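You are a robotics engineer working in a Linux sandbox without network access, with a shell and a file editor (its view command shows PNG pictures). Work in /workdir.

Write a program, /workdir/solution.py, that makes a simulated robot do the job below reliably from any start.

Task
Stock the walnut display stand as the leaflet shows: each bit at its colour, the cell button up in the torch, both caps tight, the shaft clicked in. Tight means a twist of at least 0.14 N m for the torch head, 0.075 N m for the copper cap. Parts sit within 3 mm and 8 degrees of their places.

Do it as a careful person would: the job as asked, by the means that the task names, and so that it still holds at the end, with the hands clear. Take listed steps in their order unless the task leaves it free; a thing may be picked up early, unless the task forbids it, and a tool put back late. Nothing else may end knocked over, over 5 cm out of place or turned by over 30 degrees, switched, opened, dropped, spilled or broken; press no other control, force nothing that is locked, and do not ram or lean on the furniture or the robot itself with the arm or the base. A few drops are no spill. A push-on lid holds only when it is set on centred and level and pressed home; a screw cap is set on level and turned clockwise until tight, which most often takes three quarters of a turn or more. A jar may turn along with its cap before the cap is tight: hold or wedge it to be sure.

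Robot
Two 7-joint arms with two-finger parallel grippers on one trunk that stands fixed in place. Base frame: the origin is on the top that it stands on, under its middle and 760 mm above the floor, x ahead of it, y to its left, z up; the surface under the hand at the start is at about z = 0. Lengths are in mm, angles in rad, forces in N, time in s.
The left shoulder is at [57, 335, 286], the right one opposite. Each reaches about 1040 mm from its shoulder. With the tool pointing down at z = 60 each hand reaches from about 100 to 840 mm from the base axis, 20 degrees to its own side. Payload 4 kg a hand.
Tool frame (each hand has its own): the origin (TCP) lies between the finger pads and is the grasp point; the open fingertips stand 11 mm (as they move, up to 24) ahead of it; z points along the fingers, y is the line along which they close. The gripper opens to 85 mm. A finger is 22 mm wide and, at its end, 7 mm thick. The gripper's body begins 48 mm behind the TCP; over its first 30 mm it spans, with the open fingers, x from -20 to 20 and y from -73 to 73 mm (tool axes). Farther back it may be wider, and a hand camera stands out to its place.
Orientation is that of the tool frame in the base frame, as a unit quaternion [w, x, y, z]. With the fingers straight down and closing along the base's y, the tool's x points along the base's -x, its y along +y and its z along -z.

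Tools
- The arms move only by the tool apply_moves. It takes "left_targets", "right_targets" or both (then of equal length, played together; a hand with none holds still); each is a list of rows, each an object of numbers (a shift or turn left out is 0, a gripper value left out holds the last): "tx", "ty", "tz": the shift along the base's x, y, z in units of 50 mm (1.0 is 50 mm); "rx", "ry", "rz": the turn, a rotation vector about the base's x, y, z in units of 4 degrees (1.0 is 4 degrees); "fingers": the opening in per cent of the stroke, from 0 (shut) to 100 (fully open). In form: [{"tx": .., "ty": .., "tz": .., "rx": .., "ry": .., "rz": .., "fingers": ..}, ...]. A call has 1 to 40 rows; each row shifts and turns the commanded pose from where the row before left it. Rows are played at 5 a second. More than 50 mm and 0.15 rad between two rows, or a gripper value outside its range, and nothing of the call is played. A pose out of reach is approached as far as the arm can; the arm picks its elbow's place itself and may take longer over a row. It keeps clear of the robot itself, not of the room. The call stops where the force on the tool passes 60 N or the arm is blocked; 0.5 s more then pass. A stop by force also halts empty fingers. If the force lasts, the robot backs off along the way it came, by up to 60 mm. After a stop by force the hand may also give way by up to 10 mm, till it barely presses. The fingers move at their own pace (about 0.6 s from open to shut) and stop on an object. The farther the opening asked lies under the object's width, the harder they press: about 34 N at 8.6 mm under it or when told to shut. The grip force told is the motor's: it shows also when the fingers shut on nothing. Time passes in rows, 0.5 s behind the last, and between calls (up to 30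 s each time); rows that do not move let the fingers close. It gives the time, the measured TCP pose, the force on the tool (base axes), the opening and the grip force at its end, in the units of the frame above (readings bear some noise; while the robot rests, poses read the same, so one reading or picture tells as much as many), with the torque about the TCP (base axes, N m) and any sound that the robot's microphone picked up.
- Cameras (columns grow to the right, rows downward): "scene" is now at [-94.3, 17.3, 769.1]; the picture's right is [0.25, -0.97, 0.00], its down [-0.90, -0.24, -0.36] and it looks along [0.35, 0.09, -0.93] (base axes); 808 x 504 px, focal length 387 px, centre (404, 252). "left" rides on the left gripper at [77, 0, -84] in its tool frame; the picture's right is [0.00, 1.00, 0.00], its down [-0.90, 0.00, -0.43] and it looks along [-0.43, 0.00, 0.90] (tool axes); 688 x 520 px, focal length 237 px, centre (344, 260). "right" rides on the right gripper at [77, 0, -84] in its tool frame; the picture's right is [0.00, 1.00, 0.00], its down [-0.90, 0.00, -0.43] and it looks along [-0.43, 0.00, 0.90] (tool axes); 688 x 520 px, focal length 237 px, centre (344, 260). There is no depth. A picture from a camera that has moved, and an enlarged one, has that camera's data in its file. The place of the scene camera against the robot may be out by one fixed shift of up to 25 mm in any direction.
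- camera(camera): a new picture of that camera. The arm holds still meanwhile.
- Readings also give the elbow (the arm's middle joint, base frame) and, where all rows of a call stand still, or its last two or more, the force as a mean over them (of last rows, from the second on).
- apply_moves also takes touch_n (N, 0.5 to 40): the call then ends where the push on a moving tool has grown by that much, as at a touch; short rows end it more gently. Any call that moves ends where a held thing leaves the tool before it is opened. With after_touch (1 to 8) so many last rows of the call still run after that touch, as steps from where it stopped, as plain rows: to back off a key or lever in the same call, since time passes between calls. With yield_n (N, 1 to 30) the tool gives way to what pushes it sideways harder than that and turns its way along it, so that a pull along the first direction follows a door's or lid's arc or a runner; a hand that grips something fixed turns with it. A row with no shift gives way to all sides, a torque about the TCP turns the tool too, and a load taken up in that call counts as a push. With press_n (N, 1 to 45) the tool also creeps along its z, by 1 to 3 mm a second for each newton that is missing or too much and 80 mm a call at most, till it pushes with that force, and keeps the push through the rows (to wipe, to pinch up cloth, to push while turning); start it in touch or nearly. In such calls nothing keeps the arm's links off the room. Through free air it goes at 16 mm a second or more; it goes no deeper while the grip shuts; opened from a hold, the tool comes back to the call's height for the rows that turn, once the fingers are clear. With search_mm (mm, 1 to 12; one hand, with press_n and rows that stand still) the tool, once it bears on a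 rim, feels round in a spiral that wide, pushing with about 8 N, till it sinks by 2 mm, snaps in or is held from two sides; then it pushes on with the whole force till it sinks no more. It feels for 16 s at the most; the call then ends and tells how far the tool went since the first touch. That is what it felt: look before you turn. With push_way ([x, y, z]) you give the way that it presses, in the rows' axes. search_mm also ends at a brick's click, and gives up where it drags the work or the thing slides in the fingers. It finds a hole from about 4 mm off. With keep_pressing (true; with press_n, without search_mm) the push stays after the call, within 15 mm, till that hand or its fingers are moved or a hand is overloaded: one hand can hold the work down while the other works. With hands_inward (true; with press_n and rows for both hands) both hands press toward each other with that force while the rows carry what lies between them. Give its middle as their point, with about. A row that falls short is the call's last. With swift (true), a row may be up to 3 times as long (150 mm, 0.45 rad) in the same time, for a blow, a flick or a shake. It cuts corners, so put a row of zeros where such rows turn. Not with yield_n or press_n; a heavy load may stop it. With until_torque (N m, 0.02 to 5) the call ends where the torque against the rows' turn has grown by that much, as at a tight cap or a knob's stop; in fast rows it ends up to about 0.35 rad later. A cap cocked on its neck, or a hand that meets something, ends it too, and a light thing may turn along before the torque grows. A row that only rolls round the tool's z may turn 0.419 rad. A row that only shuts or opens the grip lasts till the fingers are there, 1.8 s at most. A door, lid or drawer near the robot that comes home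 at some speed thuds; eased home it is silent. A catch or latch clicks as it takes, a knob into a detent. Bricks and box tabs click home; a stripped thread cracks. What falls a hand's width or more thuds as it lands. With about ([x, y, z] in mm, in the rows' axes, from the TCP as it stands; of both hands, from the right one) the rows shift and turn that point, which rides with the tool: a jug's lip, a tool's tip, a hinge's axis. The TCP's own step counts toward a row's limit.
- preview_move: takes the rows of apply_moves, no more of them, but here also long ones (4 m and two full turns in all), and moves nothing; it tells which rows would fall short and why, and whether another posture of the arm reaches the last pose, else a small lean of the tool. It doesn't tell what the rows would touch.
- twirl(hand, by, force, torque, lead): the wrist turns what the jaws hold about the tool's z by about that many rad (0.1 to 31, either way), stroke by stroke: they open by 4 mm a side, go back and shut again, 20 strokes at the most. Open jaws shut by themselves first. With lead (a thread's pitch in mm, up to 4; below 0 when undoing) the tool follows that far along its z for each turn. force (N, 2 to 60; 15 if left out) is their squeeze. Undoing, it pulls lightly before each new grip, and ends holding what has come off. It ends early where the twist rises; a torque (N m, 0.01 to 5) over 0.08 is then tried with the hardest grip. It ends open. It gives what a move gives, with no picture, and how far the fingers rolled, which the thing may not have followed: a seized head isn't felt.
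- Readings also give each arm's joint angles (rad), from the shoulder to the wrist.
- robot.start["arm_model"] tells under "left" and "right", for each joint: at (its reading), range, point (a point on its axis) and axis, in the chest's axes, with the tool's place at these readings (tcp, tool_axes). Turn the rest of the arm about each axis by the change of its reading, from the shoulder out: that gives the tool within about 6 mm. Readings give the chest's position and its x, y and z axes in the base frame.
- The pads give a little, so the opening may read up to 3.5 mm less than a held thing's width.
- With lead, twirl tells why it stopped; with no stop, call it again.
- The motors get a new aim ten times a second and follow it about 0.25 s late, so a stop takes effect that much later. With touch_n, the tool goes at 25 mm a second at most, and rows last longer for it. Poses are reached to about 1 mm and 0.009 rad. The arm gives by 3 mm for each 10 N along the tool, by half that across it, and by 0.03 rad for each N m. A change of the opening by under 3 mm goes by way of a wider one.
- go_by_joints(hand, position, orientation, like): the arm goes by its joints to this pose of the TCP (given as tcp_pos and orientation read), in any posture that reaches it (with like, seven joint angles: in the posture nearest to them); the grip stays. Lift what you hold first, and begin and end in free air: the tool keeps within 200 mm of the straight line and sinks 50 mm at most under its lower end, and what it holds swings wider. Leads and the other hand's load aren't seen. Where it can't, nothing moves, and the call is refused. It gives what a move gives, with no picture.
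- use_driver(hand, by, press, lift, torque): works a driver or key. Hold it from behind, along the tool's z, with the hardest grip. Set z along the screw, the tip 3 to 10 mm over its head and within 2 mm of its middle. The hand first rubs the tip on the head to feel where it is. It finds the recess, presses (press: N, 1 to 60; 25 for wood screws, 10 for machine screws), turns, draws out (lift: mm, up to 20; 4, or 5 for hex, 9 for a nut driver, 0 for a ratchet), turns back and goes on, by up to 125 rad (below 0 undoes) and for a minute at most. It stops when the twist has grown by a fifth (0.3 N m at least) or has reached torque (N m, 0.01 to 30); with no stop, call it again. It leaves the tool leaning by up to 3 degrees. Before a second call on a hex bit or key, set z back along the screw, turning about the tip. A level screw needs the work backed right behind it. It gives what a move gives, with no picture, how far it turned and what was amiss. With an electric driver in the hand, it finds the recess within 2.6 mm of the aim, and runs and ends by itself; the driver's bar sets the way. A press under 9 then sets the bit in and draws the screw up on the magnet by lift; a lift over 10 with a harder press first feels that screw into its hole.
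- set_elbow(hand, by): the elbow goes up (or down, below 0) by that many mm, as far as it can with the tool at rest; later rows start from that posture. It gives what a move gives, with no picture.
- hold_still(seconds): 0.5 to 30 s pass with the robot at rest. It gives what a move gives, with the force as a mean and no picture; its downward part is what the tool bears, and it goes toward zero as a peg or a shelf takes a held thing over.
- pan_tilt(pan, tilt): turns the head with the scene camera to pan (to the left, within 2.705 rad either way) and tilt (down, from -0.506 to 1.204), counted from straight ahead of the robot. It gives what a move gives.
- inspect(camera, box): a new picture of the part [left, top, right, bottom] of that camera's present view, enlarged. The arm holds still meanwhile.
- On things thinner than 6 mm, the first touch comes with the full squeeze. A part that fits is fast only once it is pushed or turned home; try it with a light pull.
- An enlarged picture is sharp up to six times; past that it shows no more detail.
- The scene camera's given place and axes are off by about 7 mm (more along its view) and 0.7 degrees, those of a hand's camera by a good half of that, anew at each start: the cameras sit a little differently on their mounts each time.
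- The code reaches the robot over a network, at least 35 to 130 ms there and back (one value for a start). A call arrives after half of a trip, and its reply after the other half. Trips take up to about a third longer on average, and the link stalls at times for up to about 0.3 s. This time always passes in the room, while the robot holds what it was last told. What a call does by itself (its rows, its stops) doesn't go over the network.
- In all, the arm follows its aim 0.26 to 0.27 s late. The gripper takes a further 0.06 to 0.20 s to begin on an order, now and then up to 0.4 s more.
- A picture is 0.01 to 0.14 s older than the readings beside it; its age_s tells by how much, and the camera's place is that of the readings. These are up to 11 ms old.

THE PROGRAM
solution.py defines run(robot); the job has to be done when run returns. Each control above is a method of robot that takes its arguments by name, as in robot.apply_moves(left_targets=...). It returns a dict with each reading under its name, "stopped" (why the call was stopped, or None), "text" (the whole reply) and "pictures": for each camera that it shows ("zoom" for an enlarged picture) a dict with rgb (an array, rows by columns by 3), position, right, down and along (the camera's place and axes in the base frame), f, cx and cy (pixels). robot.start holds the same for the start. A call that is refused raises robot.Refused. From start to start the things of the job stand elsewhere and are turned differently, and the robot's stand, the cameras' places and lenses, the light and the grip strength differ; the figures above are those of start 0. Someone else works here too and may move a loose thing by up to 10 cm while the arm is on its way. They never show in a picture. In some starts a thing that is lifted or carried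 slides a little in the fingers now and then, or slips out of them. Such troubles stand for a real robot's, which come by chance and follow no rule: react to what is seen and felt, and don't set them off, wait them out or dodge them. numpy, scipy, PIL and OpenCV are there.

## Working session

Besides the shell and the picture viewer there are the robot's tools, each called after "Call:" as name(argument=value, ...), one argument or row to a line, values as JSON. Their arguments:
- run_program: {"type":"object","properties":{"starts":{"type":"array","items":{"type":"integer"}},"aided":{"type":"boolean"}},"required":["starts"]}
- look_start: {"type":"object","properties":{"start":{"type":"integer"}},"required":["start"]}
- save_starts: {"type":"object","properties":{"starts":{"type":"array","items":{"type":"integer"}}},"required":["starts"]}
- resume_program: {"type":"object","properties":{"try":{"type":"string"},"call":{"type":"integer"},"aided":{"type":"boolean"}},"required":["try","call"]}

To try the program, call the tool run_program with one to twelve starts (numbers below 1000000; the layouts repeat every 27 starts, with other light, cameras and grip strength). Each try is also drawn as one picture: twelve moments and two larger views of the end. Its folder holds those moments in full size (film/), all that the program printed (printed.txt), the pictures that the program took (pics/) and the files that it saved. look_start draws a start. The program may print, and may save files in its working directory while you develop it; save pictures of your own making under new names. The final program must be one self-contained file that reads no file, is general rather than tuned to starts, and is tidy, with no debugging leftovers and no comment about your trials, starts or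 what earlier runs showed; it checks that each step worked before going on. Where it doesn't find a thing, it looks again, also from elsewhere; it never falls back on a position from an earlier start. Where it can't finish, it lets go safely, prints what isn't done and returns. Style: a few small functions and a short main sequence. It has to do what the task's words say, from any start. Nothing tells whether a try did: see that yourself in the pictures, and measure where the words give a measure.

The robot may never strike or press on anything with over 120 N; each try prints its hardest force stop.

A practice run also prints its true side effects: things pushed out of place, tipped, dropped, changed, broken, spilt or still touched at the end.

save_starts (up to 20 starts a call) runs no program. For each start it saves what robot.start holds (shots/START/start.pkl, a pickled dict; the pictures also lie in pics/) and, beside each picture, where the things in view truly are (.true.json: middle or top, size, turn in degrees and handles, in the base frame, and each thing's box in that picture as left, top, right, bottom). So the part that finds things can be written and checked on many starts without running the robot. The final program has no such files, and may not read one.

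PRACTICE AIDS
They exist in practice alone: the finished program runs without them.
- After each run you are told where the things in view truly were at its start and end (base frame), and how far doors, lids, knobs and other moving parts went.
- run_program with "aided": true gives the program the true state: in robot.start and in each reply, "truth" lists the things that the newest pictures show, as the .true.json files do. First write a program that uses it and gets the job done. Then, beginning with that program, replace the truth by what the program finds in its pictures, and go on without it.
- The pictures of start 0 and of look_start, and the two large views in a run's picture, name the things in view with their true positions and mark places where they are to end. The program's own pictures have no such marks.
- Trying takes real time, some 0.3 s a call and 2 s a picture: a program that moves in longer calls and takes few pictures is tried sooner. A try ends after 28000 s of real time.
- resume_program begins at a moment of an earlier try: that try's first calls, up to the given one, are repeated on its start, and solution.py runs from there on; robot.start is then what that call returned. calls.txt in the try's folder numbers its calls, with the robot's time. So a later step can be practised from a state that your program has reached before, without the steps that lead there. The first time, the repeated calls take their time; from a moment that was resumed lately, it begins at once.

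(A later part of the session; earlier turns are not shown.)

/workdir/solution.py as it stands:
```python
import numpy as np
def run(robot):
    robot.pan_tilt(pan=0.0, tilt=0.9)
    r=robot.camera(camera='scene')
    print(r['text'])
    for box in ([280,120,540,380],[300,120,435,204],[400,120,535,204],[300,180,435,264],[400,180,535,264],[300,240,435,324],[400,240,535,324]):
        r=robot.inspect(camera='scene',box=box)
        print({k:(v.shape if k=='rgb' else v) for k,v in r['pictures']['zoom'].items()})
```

View /tmp/m.png

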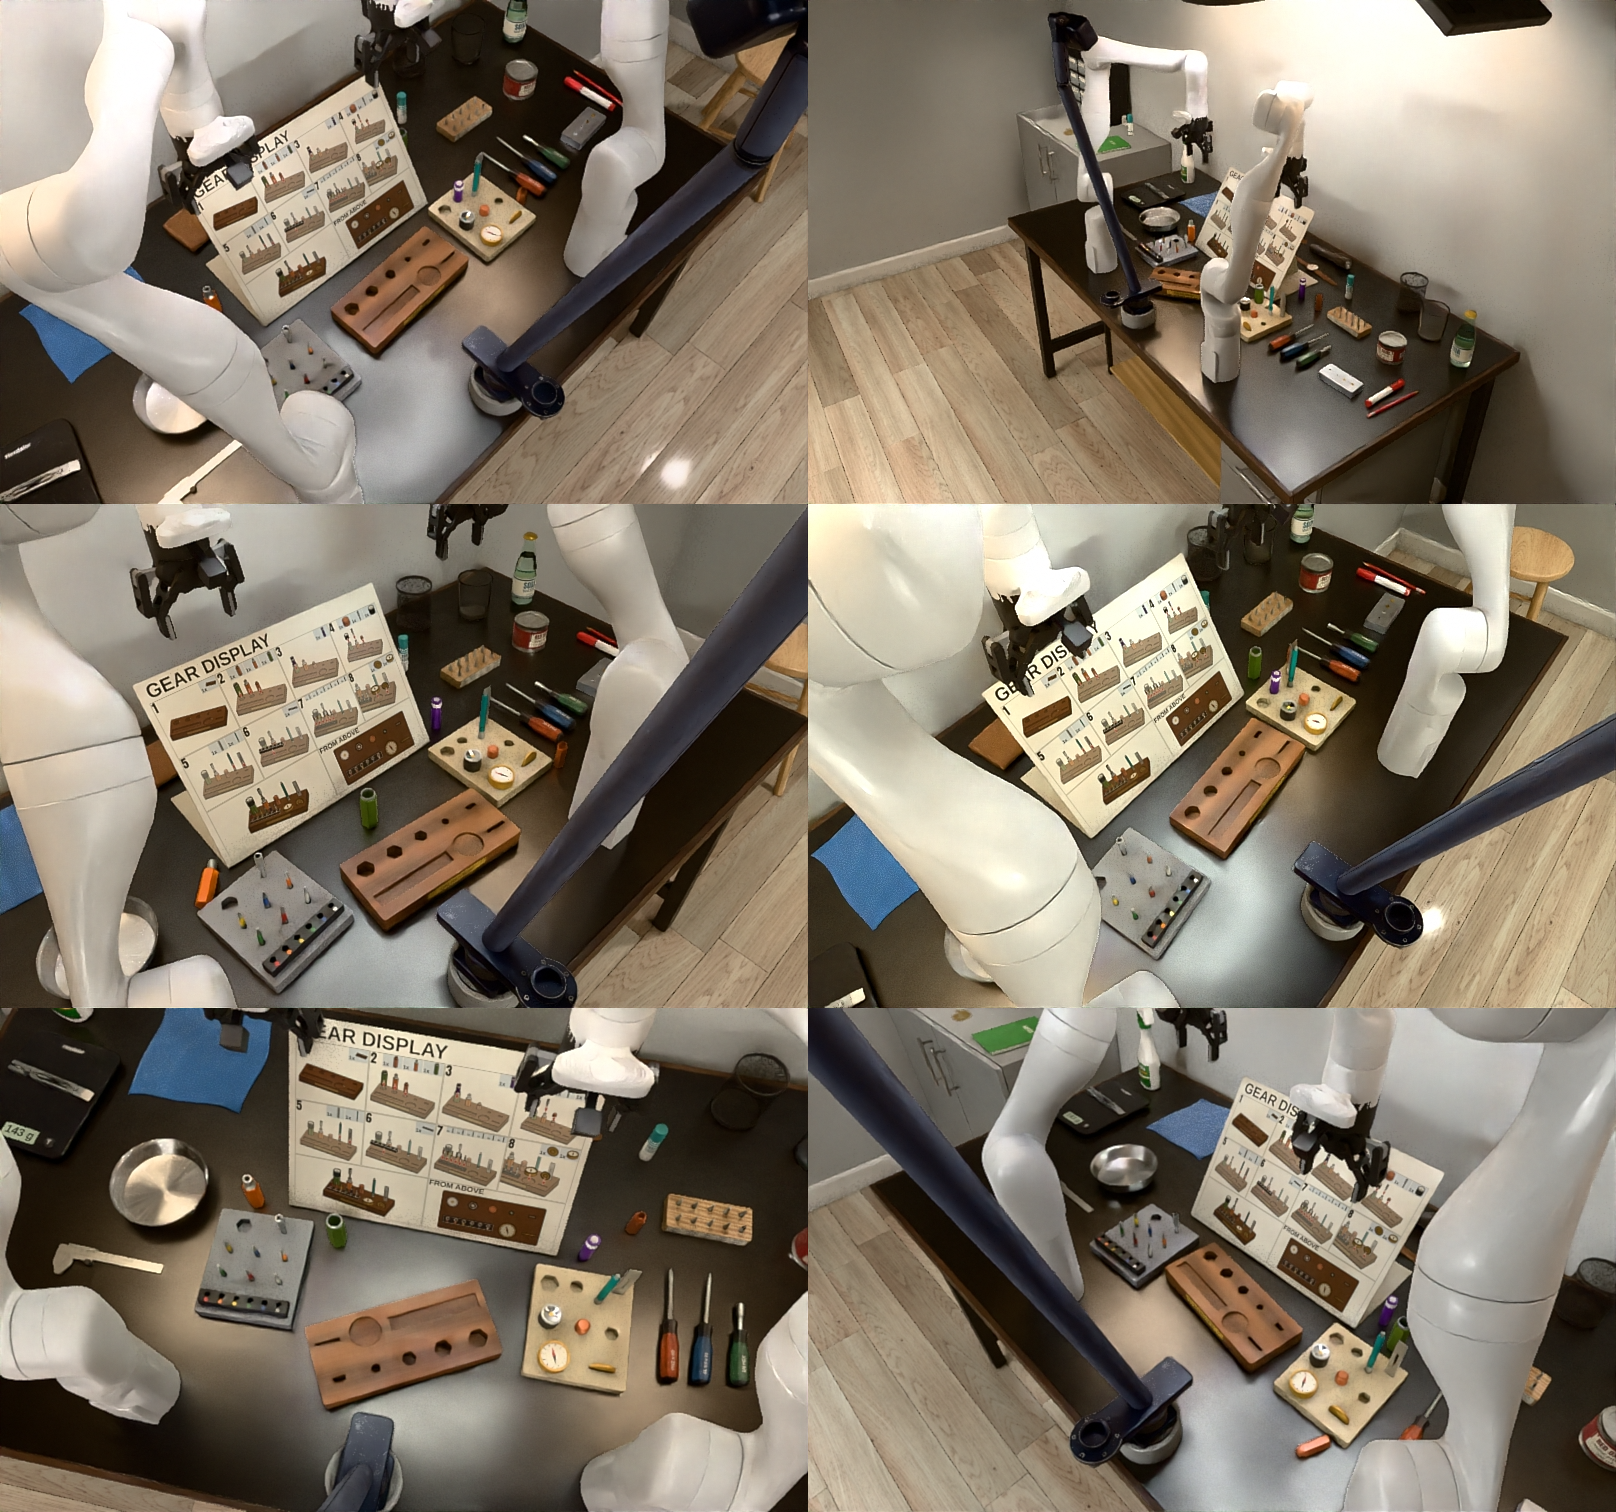

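Call:
run_program(
  starts=[0],
)

```text
start 0: the program ran to its end; ended at 3 s after 9 calls; force stops 0; side effects: none; picture: runs/003_start0/film.png
truly, at the start (base frame, mm): walnut display stand middle [248.0, 17.0, 16.0], turned -93.0 degrees; torch barrel middle [329.0, -155.0, 41.0], turned -90.0 degrees; driver handle middle [313.0, 297.0, 44.0], turned -80.0 degrees; copper capsule middle [247.0, -290.0, 26.0], turned 109.0 degrees; pocket pen middle [315.0, -227.0, 65.0], turned -90.0 degrees; mini pry bar middle [335.0, -255.0, 55.0], turned -90.0 degrees; purple cell middle [477.0, -236.0, 33.0], turned 121.0 degrees; bit rail middle [198.0, 244.0, 27.0], turned -80.0 degrees; long red bit middle [238.0, 251.0, 30.0], turned -80.0 degrees; long orange bit middle [283.0, 217.0, 30.0], turned -80.0 degrees; long yellow bit middle [268.0, 299.0, 30.0], turned -80.0 degrees; long green bit middle [231.0, 293.0, 30.0], turned -80.0 degrees; long blue bit middle [275.0, 258.0, 30.0], turned -80.0 degrees; long white bit middle [245.0, 210.0, 30.0], turned -80.0 degrees; brass compass middle [217.0, -171.0, 28.0], turned -90.0 degrees; brass token middle [215.0, -242.0, 23.0], turned -90.0 degrees
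truly, at the end (base frame, mm): walnut display stand middle [248.0, 17.0, 16.0], turned -93.0 degrees; torch barrel middle [329.0, -155.0, 41.0], turned -90.0 degrees; driver handle middle [313.0, 297.0, 44.0], turned -80.0 degrees; copper capsule middle [247.0, -290.0, 26.0], turned 109.0 degrees; pocket pen middle [315.0, -227.0, 65.0], turned -90.0 degrees; mini pry bar middle [335.0, -255.0, 55.0], turned -90.0 degrees; purple cell middle [477.0, -236.0, 33.0], turned 121.0 degrees; bit rail middle [198.0, 244.0, 27.0], turned -80.0 degrees; long red bit middle [238.0, 251.0, 30.0], turned -80.0 degrees; long orange bit middle [283.0, 217.0, 30.0], turned -80.0 degrees; long yellow bit middle [268.0, 299.0, 30.0], turned -80.0 degrees; long green bit middle [231.0, 293.0, 30.0], turned -80.0 degrees; long blue bit middle [275.0, 258.0, 30.0], turned -80.0 degrees; long white bit middle [245.0, 210.0, 30.0], turned -80.0 degrees; brass compass middle [217.0, -171.0, 28.0], turned -90.0 degrees; brass token middle [215.0, -242.0, 23.0], turned -90.0 degrees
taken
{'position': array([-6.400e+01, -1.000e-01,  7.937e+02]), 'right': array([-3.e-04, -1.e+00,  0.e+00]), 'down': array([-7.845e-01,  2.000e-04, -6.201e-01]), 'along': array([ 6.201e-01, -2.000e-04, -7.845e-01]), 'f': 750.2, 'cx': 392.4, 'cy': 255.9, 'age_s': 0.05, 'rgb': (504, 808, 3)}
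{'position': array([-6.400e+01, -1.000e-01,  7.937e+02]), 'right': array([-3.e-04, -1.e+00,  0.e+00]), 'down': array([-7.845e-01,  2.000e-04, -6.201e-01]), 'along': array([ 6.201e-01, -2.000e-04, -7.845e-01]), 'f': 2316.4, 'cx': 622.5, 'cy': 790.7, 'age_s': 0.053, 'rgb': (504, 808, 3)}
{'position': array([-6.400e+01, -1.000e-01,  7.937e+02]), 'right': array([-3.e-04, -1.e+00,  0.e+00]), 'down': array([-7.845e-01,  2.000e-04, -6.201e-01]), 'along': array([ 6.201e-01, -2.000e-04, -7.845e-01]), 'f': 2316.4, 'cx': 23.9, 'cy': 790.7, 'age_s': 0.046, 'rgb': (504, 808, 3)}
{'position': array([-6.400e+01, -1.000e-01,  7.937e+02]), 'right': array([-3.e-04, -1.e+00,  0.e+00]), 'down': array([-7.845e-01,  2.000e-04, -6.201e-01]), 'along': array([ 6.201e-01, -2.000e-04, -7.845e-01]), 'f': 2316.4, 'cx': 622.5, 'cy': 431.6, 'age_s': 0.039, 'rgb': (504, 808, 3)}
{'position': array([-6.400e+01, -1.000e-01,  7.937e+02]), 'right': array([-3.e-04, -1.e+00,  0.e+00]), 'down': array([-7.845e-01,  2.000e-04, -6.201e-01]), 'along': array([ 6.201e-01, -2.000e-04, -7.845e-01]), 'f': 2316.4, 'cx': 23.9, 'cy': 431.6, 'age_s': 0.022, 'rgb': (504, 808, 3)}
{'position': array([-6.400e+01, -1.000e-01,  7.937e+02]), 'right': array([-3.e-04, -1.e+00,  0.e+00]), 'down': array([-7.845e-01,  2.000e-04, -6.201e-01]), 'along': array([ 6.201e-01, -2.000e-04, -7.845e-01]), 'f': 2316.4, 'cx': 622.5, 'cy': 72.4, 'age_s': 0.025, 'rgb': (504, 808, 3)}
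{'position': array([-6.400e+01, -1.000e-01,  7.937e+02]), 'right': array([-3.e-04, -1.e+00,  0.e+00]), 'down': array([-7.845e-01,  2.000e-04, -6.201e-01]), 'along': array([ 6.201e-01, -2.000e-04, -7.845e-01]), 'f': 2316.4, 'cx': 23.9, 'cy': 72.4, 'age_s': 0.041, 'rgb': (504, 808, 3)}
```

```bash
cd /workdir; ls runs runs/003_start0 runs/003_start0/*; cat runs/003_start0/calls.txt; python3 -c "
from PIL import Image
import glob
fs=sorted(glob.glob('runs/003_start0/pics/*zoom*.png'))
ims=[Image.open(f) for f in fs[1:7]]
W=Image.new('RGB',(808*2,504*3))
for i,im in enumerate(ims): W.paste(im,((i%2)*808,(i//2)*504))
W.save('/tmp/m.png')
"
```

```text
runs/003_start0/calls.txt
runs/003_start0/film.png
runs/003_start0/printed.txt
runs/003_start0/solution.py

runs:
003_start0

runs/003_start0:
calls.txt
film
film.png
pics
printed.txt
solution.py

runs/003_start0/film:
00_0s.png
01_0s.png
02_0s.png
03_2s.png
04_2s.png
05_2s.png
06_2s.png
07_2s.png
08_2s.png
09_3s.png
10_3s.png
11_3s.png

runs/003_start0/pics:
000_left.json
000_left.png
000_right.json
000_right.png
000_scene.json
000_scene.png
002_scene.json
002_scene.png
003_zoom.json
003_zoom.png
004_zoom.json
004_zoom.png
005_zoom.json
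005_zoom.png
006_zoom.json
006_zoom.png
007_zoom.json
007_zoom.png
008_zoom.json
008_zoom.png
009_zoom.json
009_zoom.png
1 1.4 s pan_tilt
2 1.6 s camera
3 1.7 s inspect
4 1.9 s inspect
5 2.1 s inspect
6 2.2 s inspect
7 2.4 s inspect
8 2.5 s inspect
9 2.7 s inspect
```

View /tmp/m.png

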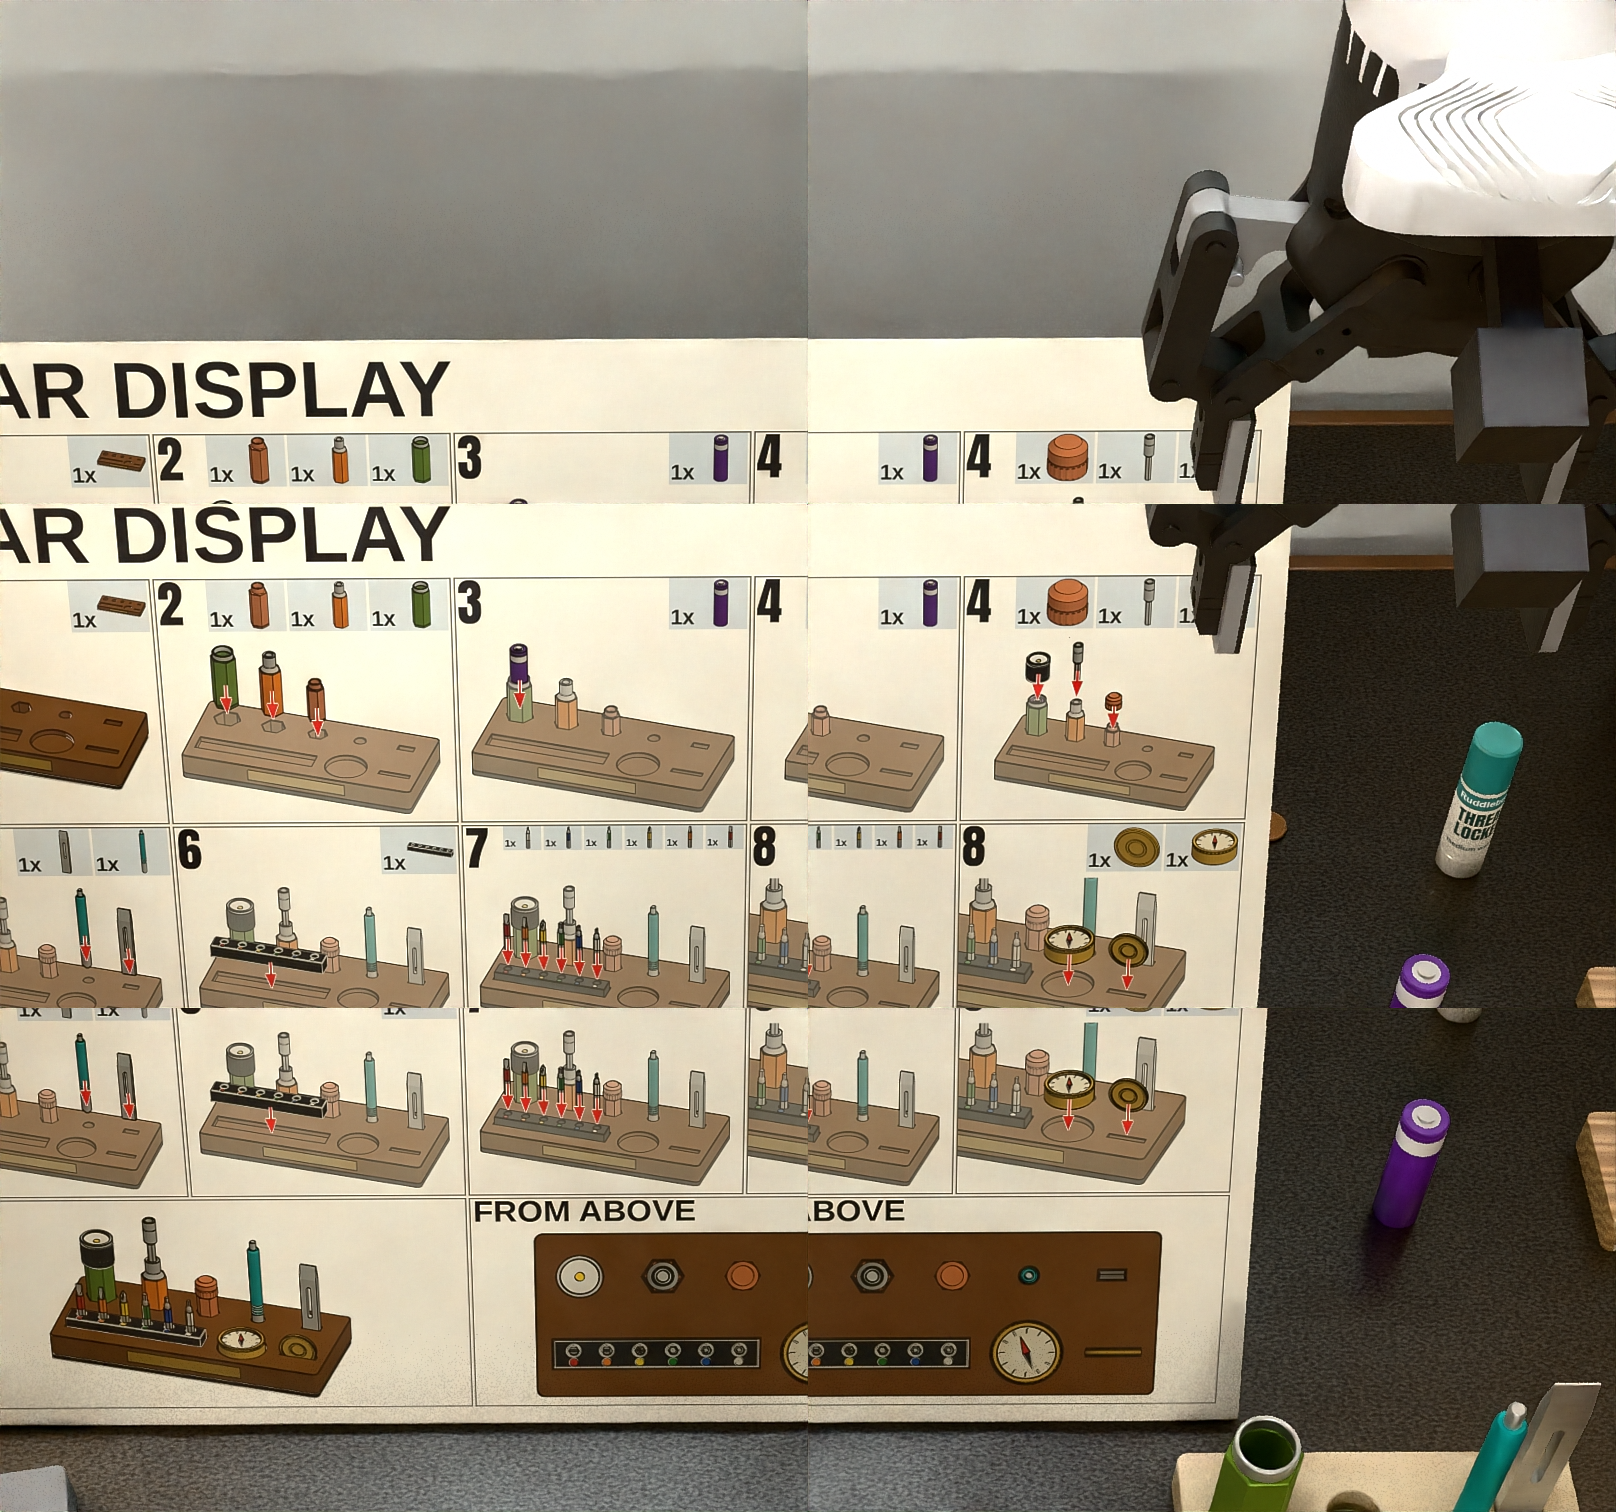

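View /workdir/runs/003_start0/film.png

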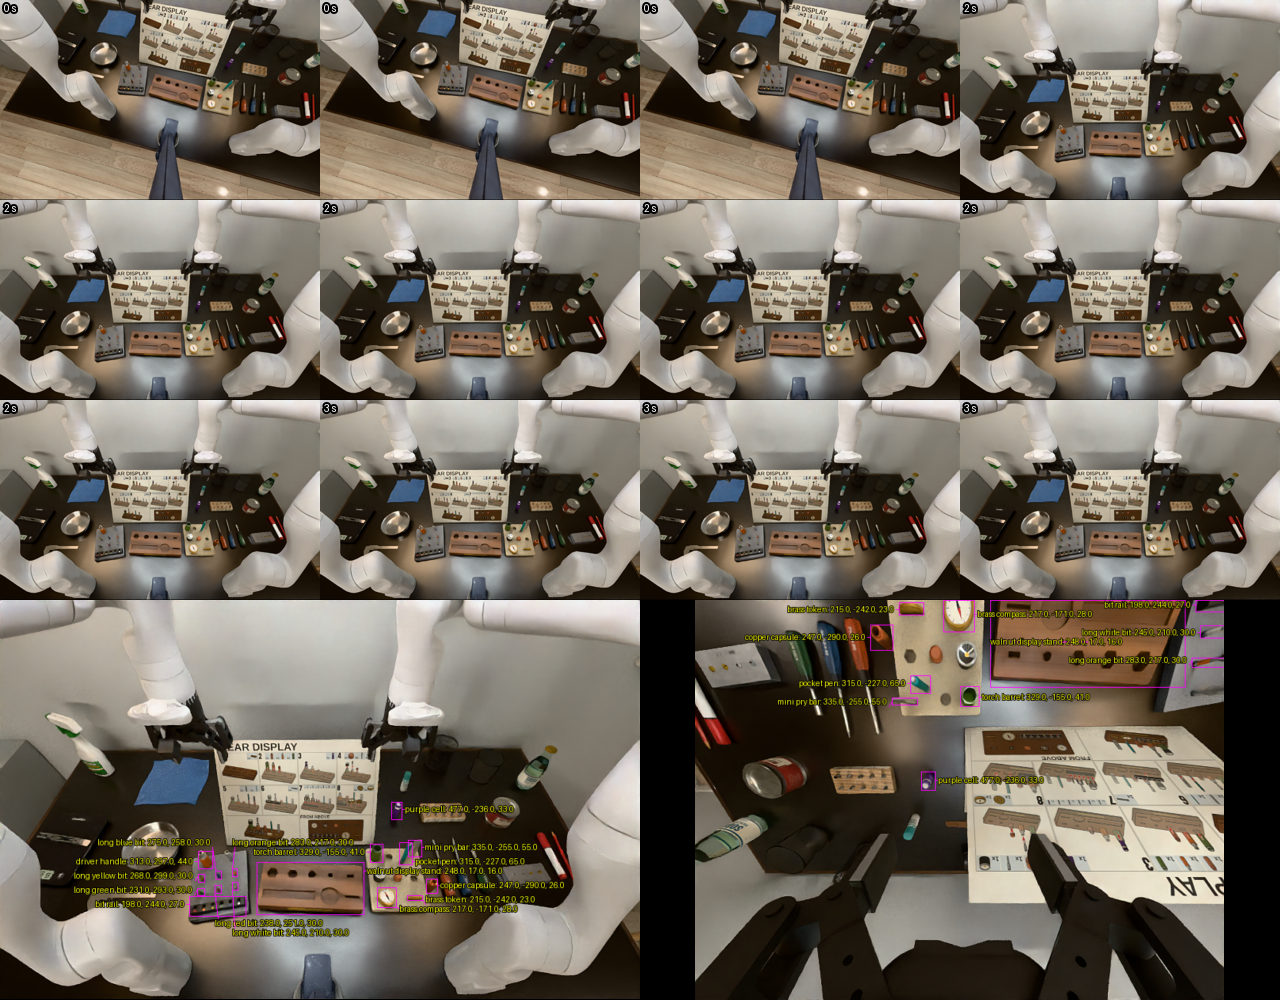

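```bash
cd /workdir; mkdir -p dev; cat > dev/base0.py <<'E'
import numpy as np, pickle, time
from scipy.spatial.transform import Rotation as Rot
def quat2R(q): return Rot.from_quat([q[1],q[2],q[3],q[0]]).as_matrix()
def Rz(a): return Rot.from_rotvec([0,0,a]).as_matrix()
def Ry(a): return Rot.from_rotvec([0,a,0]).as_matrix()
def Rx(a): return Rot.from_rotvec([a,0,0]).as_matrix()
DOWN=np.diag([-1.,1,-1])
D=np.pi/180
class Arm:
    def __init__(s,robot,side):
        s.robot=robot; s.side=side; s.r=robot.start
    @property
    def p(s): return np.array(s.r[s.side+'_tcp_pos'])
    @property
    def R(s): return quat2R(s.r[s.side+'_orientation'])
    def go(s,p=None,R=None,f=None,step=40,rstep=0.14,hold=0,**kw):
        p=s.p if p is None else np.array(p,float); R=s.R if R is None else R
        d=p-s.p; w=Rot.from_matrix(R@s.R.T).as_rotvec()
        n=int(max(1,np.ceil(np.linalg.norm(d)/step),np.ceil(np.linalg.norm(w)/rstep)))
        row=dict(zip(['tx','ty','tz','rx','ry','rz'],[float(x) for x in list(d/n/50)+list(w/n/(4*D))]))
        if f is not None: row['fingers']=f/0.85
        rows=[row]*n+[{'tx':0}]*hold
        while rows:
            s.r=s.robot.apply_moves(**{s.side+'_targets':rows[:40]},**kw); rows=rows[40:]
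            if s.r['stopped']: print('STOP',s.r['stopped']); break
        return s.r
E
cat dev/base0.py > solution.py; cat >> solution.py <<'E'
def run(robot):
    L=Arm(robot,'left'); R=Arm(robot,'right')
    for t in robot.start['truth']: print(t) if not isinstance(robot.start['truth'],dict) else print(t,robot.start['truth'][t])
    t0=time.time()
    r=R.go([280,-210,200],Ry(25*D)@DOWN)
    print(r['text'], r.keys(), list(r['pictures'].keys()),time.time()-t0)
    t0=time.time()
    r=robot.camera(camera='right'); print(r.keys(),time.time()-t0)
    for t in r['truth']: print(t)
    t0=time.time()
    r=robot.inspect(camera='right',box=[220,160,468,347]);print(time.time()-t0)
    print({k:(v.shape if k=='rgb' else v) for k,v in r['pictures']['zoom'].items()})
    R.go([250,17,220],Ry(25*D)@DOWN)
    r=robot.inspect(camera='right',box=[220,160,468,347])
    R.go([300,-210,250],DOWN)
    L.go([240,250,200],Ry(25*D)@DOWN)
    r=robot.inspect(camera='left',box=[220,160,468,347])
    print(r['text'])
E
```

```text
(no output)
```

Call:
run_program(
  starts=[0],
  aided=true,
)

```text
start 0: the program ran to its end; ended at 8 s after 8 calls; force stops 0; side effects: none; picture: runs/004_start0/film.png
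truly, at the start (base frame, mm): walnut display stand middle [248.0, 17.0, 16.0], turned -93.0 degrees; torch barrel middle [329.0, -155.0, 41.0], turned -90.0 degrees; driver handle middle [313.0, 297.0, 44.0], turned -80.0 degrees; copper capsule middle [247.0, -290.0, 26.0], turned 109.0 degrees; pocket pen middle [315.0, -227.0, 65.0], turned -90.0 degrees; mini pry bar middle [335.0, -255.0, 55.0], turned -90.0 degrees; purple cell middle [477.0, -236.0, 33.0], turned 121.0 degrees; bit rail middle [198.0, 244.0, 27.0], turned -80.0 degrees; long red bit middle [238.0, 251.0, 30.0], turned -80.0 degrees; long orange bit middle [283.0, 217.0, 30.0], turned -80.0 degrees; long yellow bit middle [268.0, 299.0, 30.0], turned -80.0 degrees; long green bit middle [231.0, 293.0, 30.0], turned -80.0 degrees; long blue bit middle [275.0, 258.0, 30.0], turned -80.0 degrees; long white bit middle [245.0, 210.0, 30.0], turned -80.0 degrees; brass compass middle [217.0, -171.0, 28.0], turned -90.0 degrees; brass token middle [215.0, -242.0, 23.0], turned -90.0 degrees
truly, at the end (base frame, mm): walnut display stand middle [248.0, 17.0, 16.0], turned -93.0 degrees; torch barrel middle [329.0, -155.0, 41.0], turned -90.0 degrees; driver handle middle [313.0, 297.0, 44.0], turned -80.0 degrees; copper capsule middle [247.0, -290.0, 26.0], turned 109.0 degrees; pocket pen middle [315.0, -227.0, 65.0], turned -90.0 degrees; mini pry bar middle [335.0, -255.0, 55.0], turned -90.0 degrees; purple cell middle [477.0, -236.0, 33.0], turned 121.0 degrees; bit rail middle [198.0, 244.0, 27.0], turned -80.0 degrees; long red bit middle [238.0, 251.0, 30.0], turned -80.0 degrees; long orange bit middle [283.0, 217.0, 30.0], turned -80.0 degrees; long yellow bit middle [268.0, 299.0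, 30.0], turned -80.0 degrees; long green bit middle [231.0, 293.0, 30.0], turned -80.0 degrees; long blue bit middle [275.0, 258.0, 30.0], turned -80.0 degrees; long white bit middle [245.0, 210.0, 30.0], turned -80.0 degrees; brass compass middle [217.0, -171.0, 28.0], turned -90.0 degrees; brass token middle [215.0, -242.0, 23.0], turned -90.0 degrees
d', 'centre': [248.0, 17.0, 16.0], 'size': [260.0, 116.0, 32.0], 'yaw': -93.0, 'tilt': 0, 'foot_top_z': [0.0, 32.0]}
{'name': 'torch barrel', 'centre': [329.0, -155.0, 41.0], 'size': [28.0, 24.0, 71.0], 'yaw': -90.0, 'tilt': 0, 'foot_top_z': [5.0, 76.0]}
{'name': 'driver handle', 'centre': [313.0, 297.0, 44.0], 'size': [24.0, 21.0, 77.0], 'yaw': -80.0, 'tilt': 0, 'foot_top_z': [5.0, 82.0]}
{'name': 'copper capsule', 'centre': [247.0, -290.0, 26.0], 'size': [20.0, 17.0, 51.0], 'yaw': 109.0, 'tilt': 0, 'foot_top_z': [0.0, 51.0]}
{'name': 'pocket pen', 'centre': [315.0, -227.0, 65.0], 'size': [11.0, 11.0, 119.0], 'yaw': -90.0, 'tilt': 0, 'foot_top_z': [5.0, 124.0]}
{'name': 'mini pry bar', 'centre': [335.0, -255.0, 55.0], 'size': [16.0, 6.0, 100.0], 'yaw': -90.0, 'tilt': 0, 'foot_top_z': [5.0, 105.0]}
{'name': 'purple cell', 'centre': [477.0, -236.0, 33.0], 'size': [18.0, 18.0, 65.0], 'yaw': 121.0, 'tilt': 0, 'foot_top_z': [0.0, 65.0]}
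{'name': 'bit rail', 'centre': [198.0, 244.0, 27.0], 'size': [130.0, 20.0, 16.0], 'yaw': -80.0, 'tilt': 0, 'foot_top_z': [19.0, 35.0]}
{'name': 'long red bit', 'centre': [238.0, 251.0, 30.0], 'size': [7.0, 6.0, 50.0], 'yaw': -80.0, 'tilt': 0, 'foot_top_z': [5.0, 55.0]}
{'name': 'long orange bit', 'centre': [283.0, 217.0, 30.0], 'size': [7.0, 6.0, 50.0], 'yaw': -80.0, 'tilt': 0, 'foot_top_z': [5.0, 55.0]}
{'name': 'long yellow bit', 'centre': [268.0, 299.0, 30.0], 'size': [7.0, 6.0, 50.0], 'yaw': -80.0, 'tilt': 0, 'foot_top_z': [5.0, 55.0]}
{'name': 'long green bit', 'centre': [231.0, 293.0, 30.0], 'size': [7.0, 6.0, 50.0], 'yaw': -80.0, 'tilt': 0, 'foot_top_z': [5.0, 55.0]}
{'name': 'long blue bit', 'centre': [275.0, 258.0, 30.0], 'size': [7.0, 6.0, 50.0], 'yaw': -80.0, 'tilt': 0, 'foot_top_z': [5.0, 55.0]}
{'name': 'long white bit', 'centre': [245.0, 210.0, 30.0], 'size': [7.0, 6.0, 50.0], 'yaw': -80.0, 'tilt': 0, 'foot_top_z': [5.0, 55.0]}
{'name': 'brass compass', 'centre': [217.0, -171.0, 28.0], 'size': [44.0, 44.0, 17.0], 'yaw': -90.0, 'tilt': 0, 'foot_top_z': [19.0, 36.0]}
{'name': 'brass token', 'centre': [215.0, -242.0, 23.0], 'size': [36.0, 4.0, 36.0], 'yaw': -90.0, 'tilt': 2, 'foot_top_z': [4.0, 42.0]}
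4.3673670291900635
{'position': array([ 245.4, -210.4,  310.8]), 'right': array([ 0.0017,  1.    , -0.0011]), 'down': array([ 1.    , -0.0017,  0.0106]), 'along': array([ 0.0106, -0.0011, -1.    ]), 'f': 657.5, 'cx': 344.0, 'cy': 278.0, 'age_s': 0.044, 'rgb': (520, 688, 3)}
2.77 times; it has an f, cx and cy of its own
```

```bash
cd /workdir; grep -v "^{'name" runs/004_start0/printed.txt; ls runs/004_start0/pics; python3 -c "
from PIL import Image
import glob
fs=sorted(glob.glob('runs/004_start0/pics/00[1-9]*.png'))
print(fs)
fs=[f for f in fs if 'zoom' in f or '002' in f]
ims=[Image.open(f) for f in fs]
W=Image.new('RGB',(688*2,520*2))
for i,im in enumerate(ims[:4]): W.paste(im,((i%2)*688,(i//2)*520))
W.save('/tmp/m.png')
"
```

```text
clock: 1.8
left_tcp_pos: [394.1, 237.0, 338.7]
left_orientation: [0.001, 0.0, 1.0, 0.0]
left_ft_force: [0.3, -0.1, 0.2]
left_moment: [-0.05, -0.01, 0.01]
left_opening: 85.0
left_gripper_force: 0.1
left_joint angles: [-0.52, 0.171, -0.925, 1.642, 0.138, 1.396, 2.719]
left_elbow: [112.1, 371.1, 701.8]
right_tcp_pos: [279.4, -210.2, 201.8]
right_orientation: [-0.215, -0.001, 0.977, 0.0]
right_ft_force: [-0.3, 0.4, -0.3]
right_moment: [0.03, -0.01, -0.05]
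right_opening: 85.2
right_gripper_force: 0.0
right_joint angles: [-0.265, 0.431, -0.798, 1.941, 0.089, 1.272, 2.557]
right_elbow: [222.4, -379.7, 673.0]
right joints allow a turn about the tool's z of: [6.109, -1.92]
chest position: [-0.0, 0.0, 285.8]
chest axes: [[1.0, 0.0, 0.0], [0.0, 1.0, 0.0], [0.0, 0.0, 1.0]]
head pan, tilt: [0.257, 1.201] dict_keys(['stopped', 'text', 'clock', 'left_tcp_pos', 'left_orientation', 'left_ft_force', 'left_moment', 'left_opening', 'left_gripper_force', 'left_joint angles', 'left_elbow', 'right_tcp_pos', 'right_orientation', 'right_ft_force', 'right_moment', 'right_opening', 'right_gripper_force', 'right_joint angles', 'right_elbow', "right joints allow a turn about the tool's z of", 'chest position', 'chest axes', 'head pan, tilt', 'truth', 'pictures']) [] 2.091430902481079
dict_keys(['stopped', 'text', 'taken', 'truth', 'pictures']) 4.313477277755737
4.3673670291900635
{'position': array([ 245.4, -210.4,  310.8]), 'right': array([ 0.0017,  1.    , -0.0011]), 'down': array([ 1.    , -0.0017,  0.0106]), 'along': array([ 0.0106, -0.0011, -1.    ]), 'f': 657.5, 'cx': 344.0, 'cy': 278.0, 'age_s': 0.044, 'rgb': (520, 688, 3)}
2.77 times; it has an f, cx and cy of its own
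000_left.json
000_left.png
000_right.json
000_right.png
000_scene.json
000_scene.png
002_right.json
002_right.png
003_zoom.json
003_zoom.png
005_zoom.json
005_zoom.png
009_zoom.json
009_zoom.png
['runs/004_start0/pics/002_right.png', 'runs/004_start0/pics/003_zoom.png', 'runs/004_start0/pics/005_zoom.png', 'runs/004_start0/pics/009_zoom.png']
```

View /tmp/m.png

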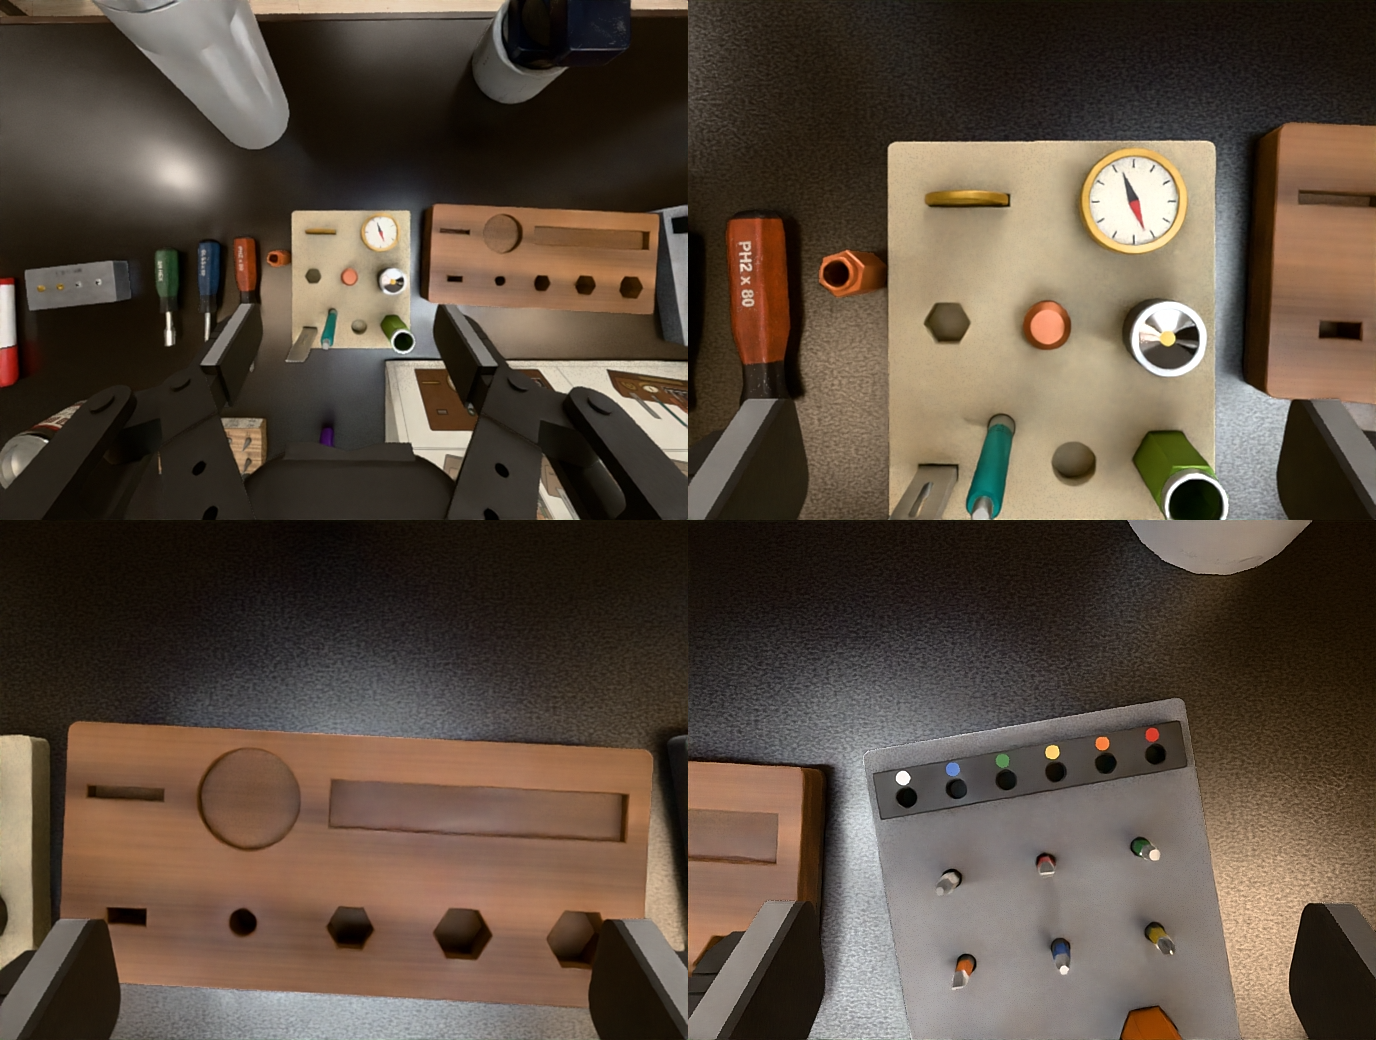

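```bash
cd /workdir; cat >> dev/base0.py <<'E'
CAM=np.array([77,0,-84.]); CAMR=np.array([[0,1,0],[-0.9018,0,-0.4322],[-0.4322,0,0.9018]]).T
LOG=[]
def snap(arm,target,half,tag=''):
    """zoomed picture round a target point; half = half width in mm"""
    c=arm.p+arm.R@CAM; Rc=arm.R@CAMR; q=Rc.T@(np.array(target,float)-c)
    P=arm.robot.start['pictures'][arm.side]; f=P['f']
    u=P['cx']+f*q[0]/q[2]; v=P['cy']+f*q[1]/q[2]; w=min(max(f*half/q[2],57.4),343); h=w*520/688
    u=np.clip(u,w,688-w); v=np.clip(v,h,520-h)
    r=arm.robot.inspect(camera=arm.side,box=[int(round(x)) for x in (u-w,v-h,u+w,v+h)])
    d=dict(r['pictures']['zoom']); d.update(side=arm.side,tcp=arm.p,quat=arm.r[arm.side+'_orientation'],tag=tag,joints=arm.r[arm.side+'_joint angles'],opening=arm.r[arm.side+'_opening'])
    LOG.append(d); return d
def view(arm,target,dist,yaw,tilt=0,off=12):
    """put the camera dist from the target, which is seen off degrees above the optical axis"""
    R=Rz(yaw*D)@Ry(tilt*D)@DOWN
    ray=R@CAMR@np.array([0,-np.sin(off*D),np.cos(off*D)])
    p=np.array(target,float)-dist*ray-R@CAM
    arm.go(p,R,hold=2)
    print('view',yaw,tilt,np.round(arm.p-p,1),np.round(Rot.from_matrix(arm.R@R.T).as_rotvec()/D,2),arm.r[arm.side+'_joint angles'],arm.r.get(arm.side+" joints allow a turn about the tool's z of"))
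E
cat dev/base0.py > solution.py; cat >> solution.py <<'E'
def run(robot):
    L=Arm(robot,'left'); R=Arm(robot,'right')
    t0=time.time()
    L.go([300,420,340])
    S=[248,17,32]
    for yaw,tilt in [(0,0),(0,25),(-60,0),(-90,15),(-180,0)]:
        view(R,S,300,yaw,tilt,20); snap(R,S,165 if yaw in(0,-180) else 190,'stand')
    R.go(R=Rz(-90*D)@DOWN)
    for T in ([275,17+75,32],[275,17-75,32],[225,17-75,32],[225,17+70,32]):
        view(R,T,230,0,10,20); snap(R,T,75,'standz')
    T=[272,-207,30]
    for yaw,tilt in [(0,10),(-90,0),(0,-20)]:
        view(R,T,300,yaw,tilt,20); snap(R,T,135,'beige')
    print(time.time()-t0)
    R.go([300,-420,340],DOWN)
    for yaw,tilt in [(0,0),(0,25),(60,0),(90,15),(179,0)]:
        view(L,S,300,yaw,tilt,20); snap(L,S,165 if yaw in(0,179) else 190,'stand')
    L.go(R=Rz(90*D)@DOWN)
    T=[258,255,30]
    for yaw,tilt in [(0,10),(90,0),(0,-20)]:
        view(L,T,280,yaw,tilt,20); snap(L,T,135,'grey')
    print(time.time()-t0)
    # gripper shape, seen by the right camera
    L.go([300,120,330],DOWN)
    Rr=Rz(90*D)@Ry(-60*D)@DOWN
    R.go([300,-250,420],Rz(45*D)@DOWN); R.go([300,-250,400],Rr,hold=2); print(R.r['text'])
    for yaw,f in [(0,85),(90,85),(90,45),(90,20),(90,0)]:
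        L.go([300,120,330],Rz(yaw*D)@DOWN,f=f,hold=4); d=snap(R,[300,120,420],190,'grip'); d['L']=(L.p,L.R,L.r['left_opening'])
    pickle.dump(LOG,open('log.pkl','wb'))
E
```

```text
(no output)
```

Call:
run_program(
  starts=[0],
)

```text
start 0: the program ran to its end; ended at 90 s after 57 calls; force stops 0; side effects: none; picture: runs/005_start0/film.png
truly, at the start (base frame, mm): walnut display stand middle [248.0, 17.0, 16.0], turned -93.0 degrees; torch barrel middle [329.0, -155.0, 41.0], turned -90.0 degrees; driver handle middle [313.0, 297.0, 44.0], turned -80.0 degrees; copper capsule middle [247.0, -290.0, 26.0], turned 109.0 degrees; pocket pen middle [315.0, -227.0, 65.0], turned -90.0 degrees; mini pry bar middle [335.0, -255.0, 55.0], turned -90.0 degrees; purple cell middle [477.0, -236.0, 33.0], turned 121.0 degrees; bit rail middle [198.0, 244.0, 27.0], turned -80.0 degrees; long red bit middle [238.0, 251.0, 30.0], turned -80.0 degrees; long orange bit middle [283.0, 217.0, 30.0], turned -80.0 degrees; long yellow bit middle [268.0, 299.0, 30.0], turned -80.0 degrees; long green bit middle [231.0, 293.0, 30.0], turned -80.0 degrees; long blue bit middle [275.0, 258.0, 30.0], turned -80.0 degrees; long white bit middle [245.0, 210.0, 30.0], turned -80.0 degrees; brass compass middle [217.0, -171.0, 28.0], turned -90.0 degrees; brass token middle [215.0, -242.0, 23.0], turned -90.0 degrees
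truly, at the end (base frame, mm): walnut display stand middle [248.0, 17.0, 16.0], turned -93.0 degrees; torch barrel middle [329.0, -155.0, 41.0], turned -90.0 degrees; driver handle middle [313.0, 297.0, 44.0], turned -80.0 degrees; copper capsule middle [247.0, -290.0, 26.0], turned 109.0 degrees; pocket pen middle [315.0, -227.0, 65.0], turned -90.0 degrees; mini pry bar middle [335.0, -255.0, 55.0], turned -90.0 degrees; purple cell middle [477.0, -236.0, 33.0], turned 121.0 degrees; bit rail middle [198.0, 244.0, 27.0], turned -80.0 degrees; long red bit middle [238.0, 251.0, 30.0], turned -80.0 degrees; long orange bit middle [283.0, 217.0, 30.0], turned -80.0 degrees; long yellow bit middle [268.0, 299.0, 30.0], turned -80.0 degrees; long green bit middle [231.0, 293.0, 30.0], turned -80.0 degrees; long blue bit middle [275.0, 258.0, 30.0], turned -80.0 degrees; long white bit middle [245.0, 210.0, 30.0], turned -80.0 degrees; brass compass middle [217.0, -171.0, 28.0], turned -90.0 degrees; brass token middle [215.0, -242.0, 23.0], turned -90.0 degrees
1.5 -1.4 -0.8] [ 0.11  0.1  -0.01] [0.033, 0.702, -1.012, 1.733, 0.48, 1.148, 1.957] [6.283, -1.745]
view 0 10 [1.9 0.8 0.1] [ 0.11  0.1  -0.01] [0.052, 0.641, -1.042, 1.845, 0.447, 1.082, 1.881] [6.283, -1.92]
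view 0 10 [-0.9  0.6  0.7] [ 0.11  0.1  -0.01] [0.447, 0.81, -0.934, 1.47, 0.485, 1.225, 1.731] [5.934, -1.745]
view 0 10 [2.2 1.  1.1] [ 0.1  -0.13 -0.12] [-0.506, 0.511, -1.22, 1.824, 0.38, 1.292, 2.304] [5.934, -1.571]
view -90 0 [-0.7 -1.3 -1. ] [0.08 0.24 0.08] [-0.899, -0.225, -0.986, 2.169, -0.211, 1.112, 1.593] [6.109, -1.571]
view 0 -20 [ 0.1 -0.1  1.5] [ 0.15 -0.28 -0.21] [-0.105, -0.469, -0.634, 2.358, -0.129, 0.859, 2.688] [2.269, -2.094]
87.71257638931274
view 0 0 [-0.2  0.7 -3.3] [0. 0. 0.] [0.159, 0.48, -1.108, 1.742, 0.459, 1.208, 1.751] [2.094, -5.236]
view 0 25 [-0.8 -0.2  0.6] [0.14 0.29 0.09] [0.124, 0.909, -1.04, 1.286, 0.374, 1.559, 2.053] [1.571, -6.283]
view 60 0 [-0.   0.3  1.4] [ 0.16 -0.04 -0.25] [0.19, 0.255, -0.878, 1.869, 0.22, 1.119, 0.951] [3.142, -4.189]
view 90 15 [ 0.4 -0.7 -0.5] [-0.19  0.12  0.31] [-0.195, -0.066, -0.738, 2.231, -0.361, 0.853, 1.246] [1.745, -5.585]
view 179 0 [ 0.5  0.8 -0.4] [-0.11  0.12 -0.15] [-0.993, -0.59, -1.534, 1.876, -0.611, 1.339, -0.354] [4.014, -0.698]
view 0 10 [ 2.1  0.  -1.5] [ 0.13 -0.13  0.22] [-2.817, -0.213, -2.932, 1.972, -0.07, 1.134, 3.058] [0.0, -6.283]
view 90 0 [-2.4 -1.1  1.7] [ 0.08 -0.08 -0.32] [-2.417, 0.182, -2.557, 2.278, 0.119, 1.016, 1.365] [3.665, -4.538]
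view 0 -20 [ 0.3  1.3 -0.2] [-0.11  0.3  -0.02] [-1.957, 0.436, -2.796, 2.48, 0.517, 0.904, 1.998] [2.269, -5.411]
161.33210229873657
clock: 78.4
left_tcp_pos: [301.3, 119.2, 330.0]
left_orientation: [-0.001, -0.001, 1.0, 0.001]
left_ft_force: [0.1, -0.9, -0.1]
left_mean force: [0.27, -0.09, 0.06]
left_moment: [0.0, -0.01, -0.02]
left_opening: 85.0
left_gripper_force: 0.1
left_joint angles: [-1.855, -0.058, -2.461, 1.737, -0.037, 1.361, 2.541]
left_elbow: [51.1, 300.5, 704.6]
right_tcp_pos: [301.1, -250.6, 399.3]
right_orientation: [-0.352, 0.613, -0.611, -0.355]
right_ft_force: [-0.4, -0.2, -1.0]
right_mean force: [-0.11, -0.1, -0.02]
right_moment: [-0.05, -0.01, 0.01]
right_opening: 85.2
right_gripper_force: 0.2
right_joint angles: [2.337, -1.623, 0.159, 2.002, 0.749, 1.712, 2.986]
right_elbow: [354.8, -628.0, 266.8]
right joints allow a turn about the tool's z of: [6.283, -0.349]
chest position: [-0.0, 0.0, 285.8]
chest axes: [[1.0, 0.0, 0.0], [0.0, 1.0, 0.0], [0.0, 0.0, 1.0]]
head pan, tilt: [0.257, 1.201]
```

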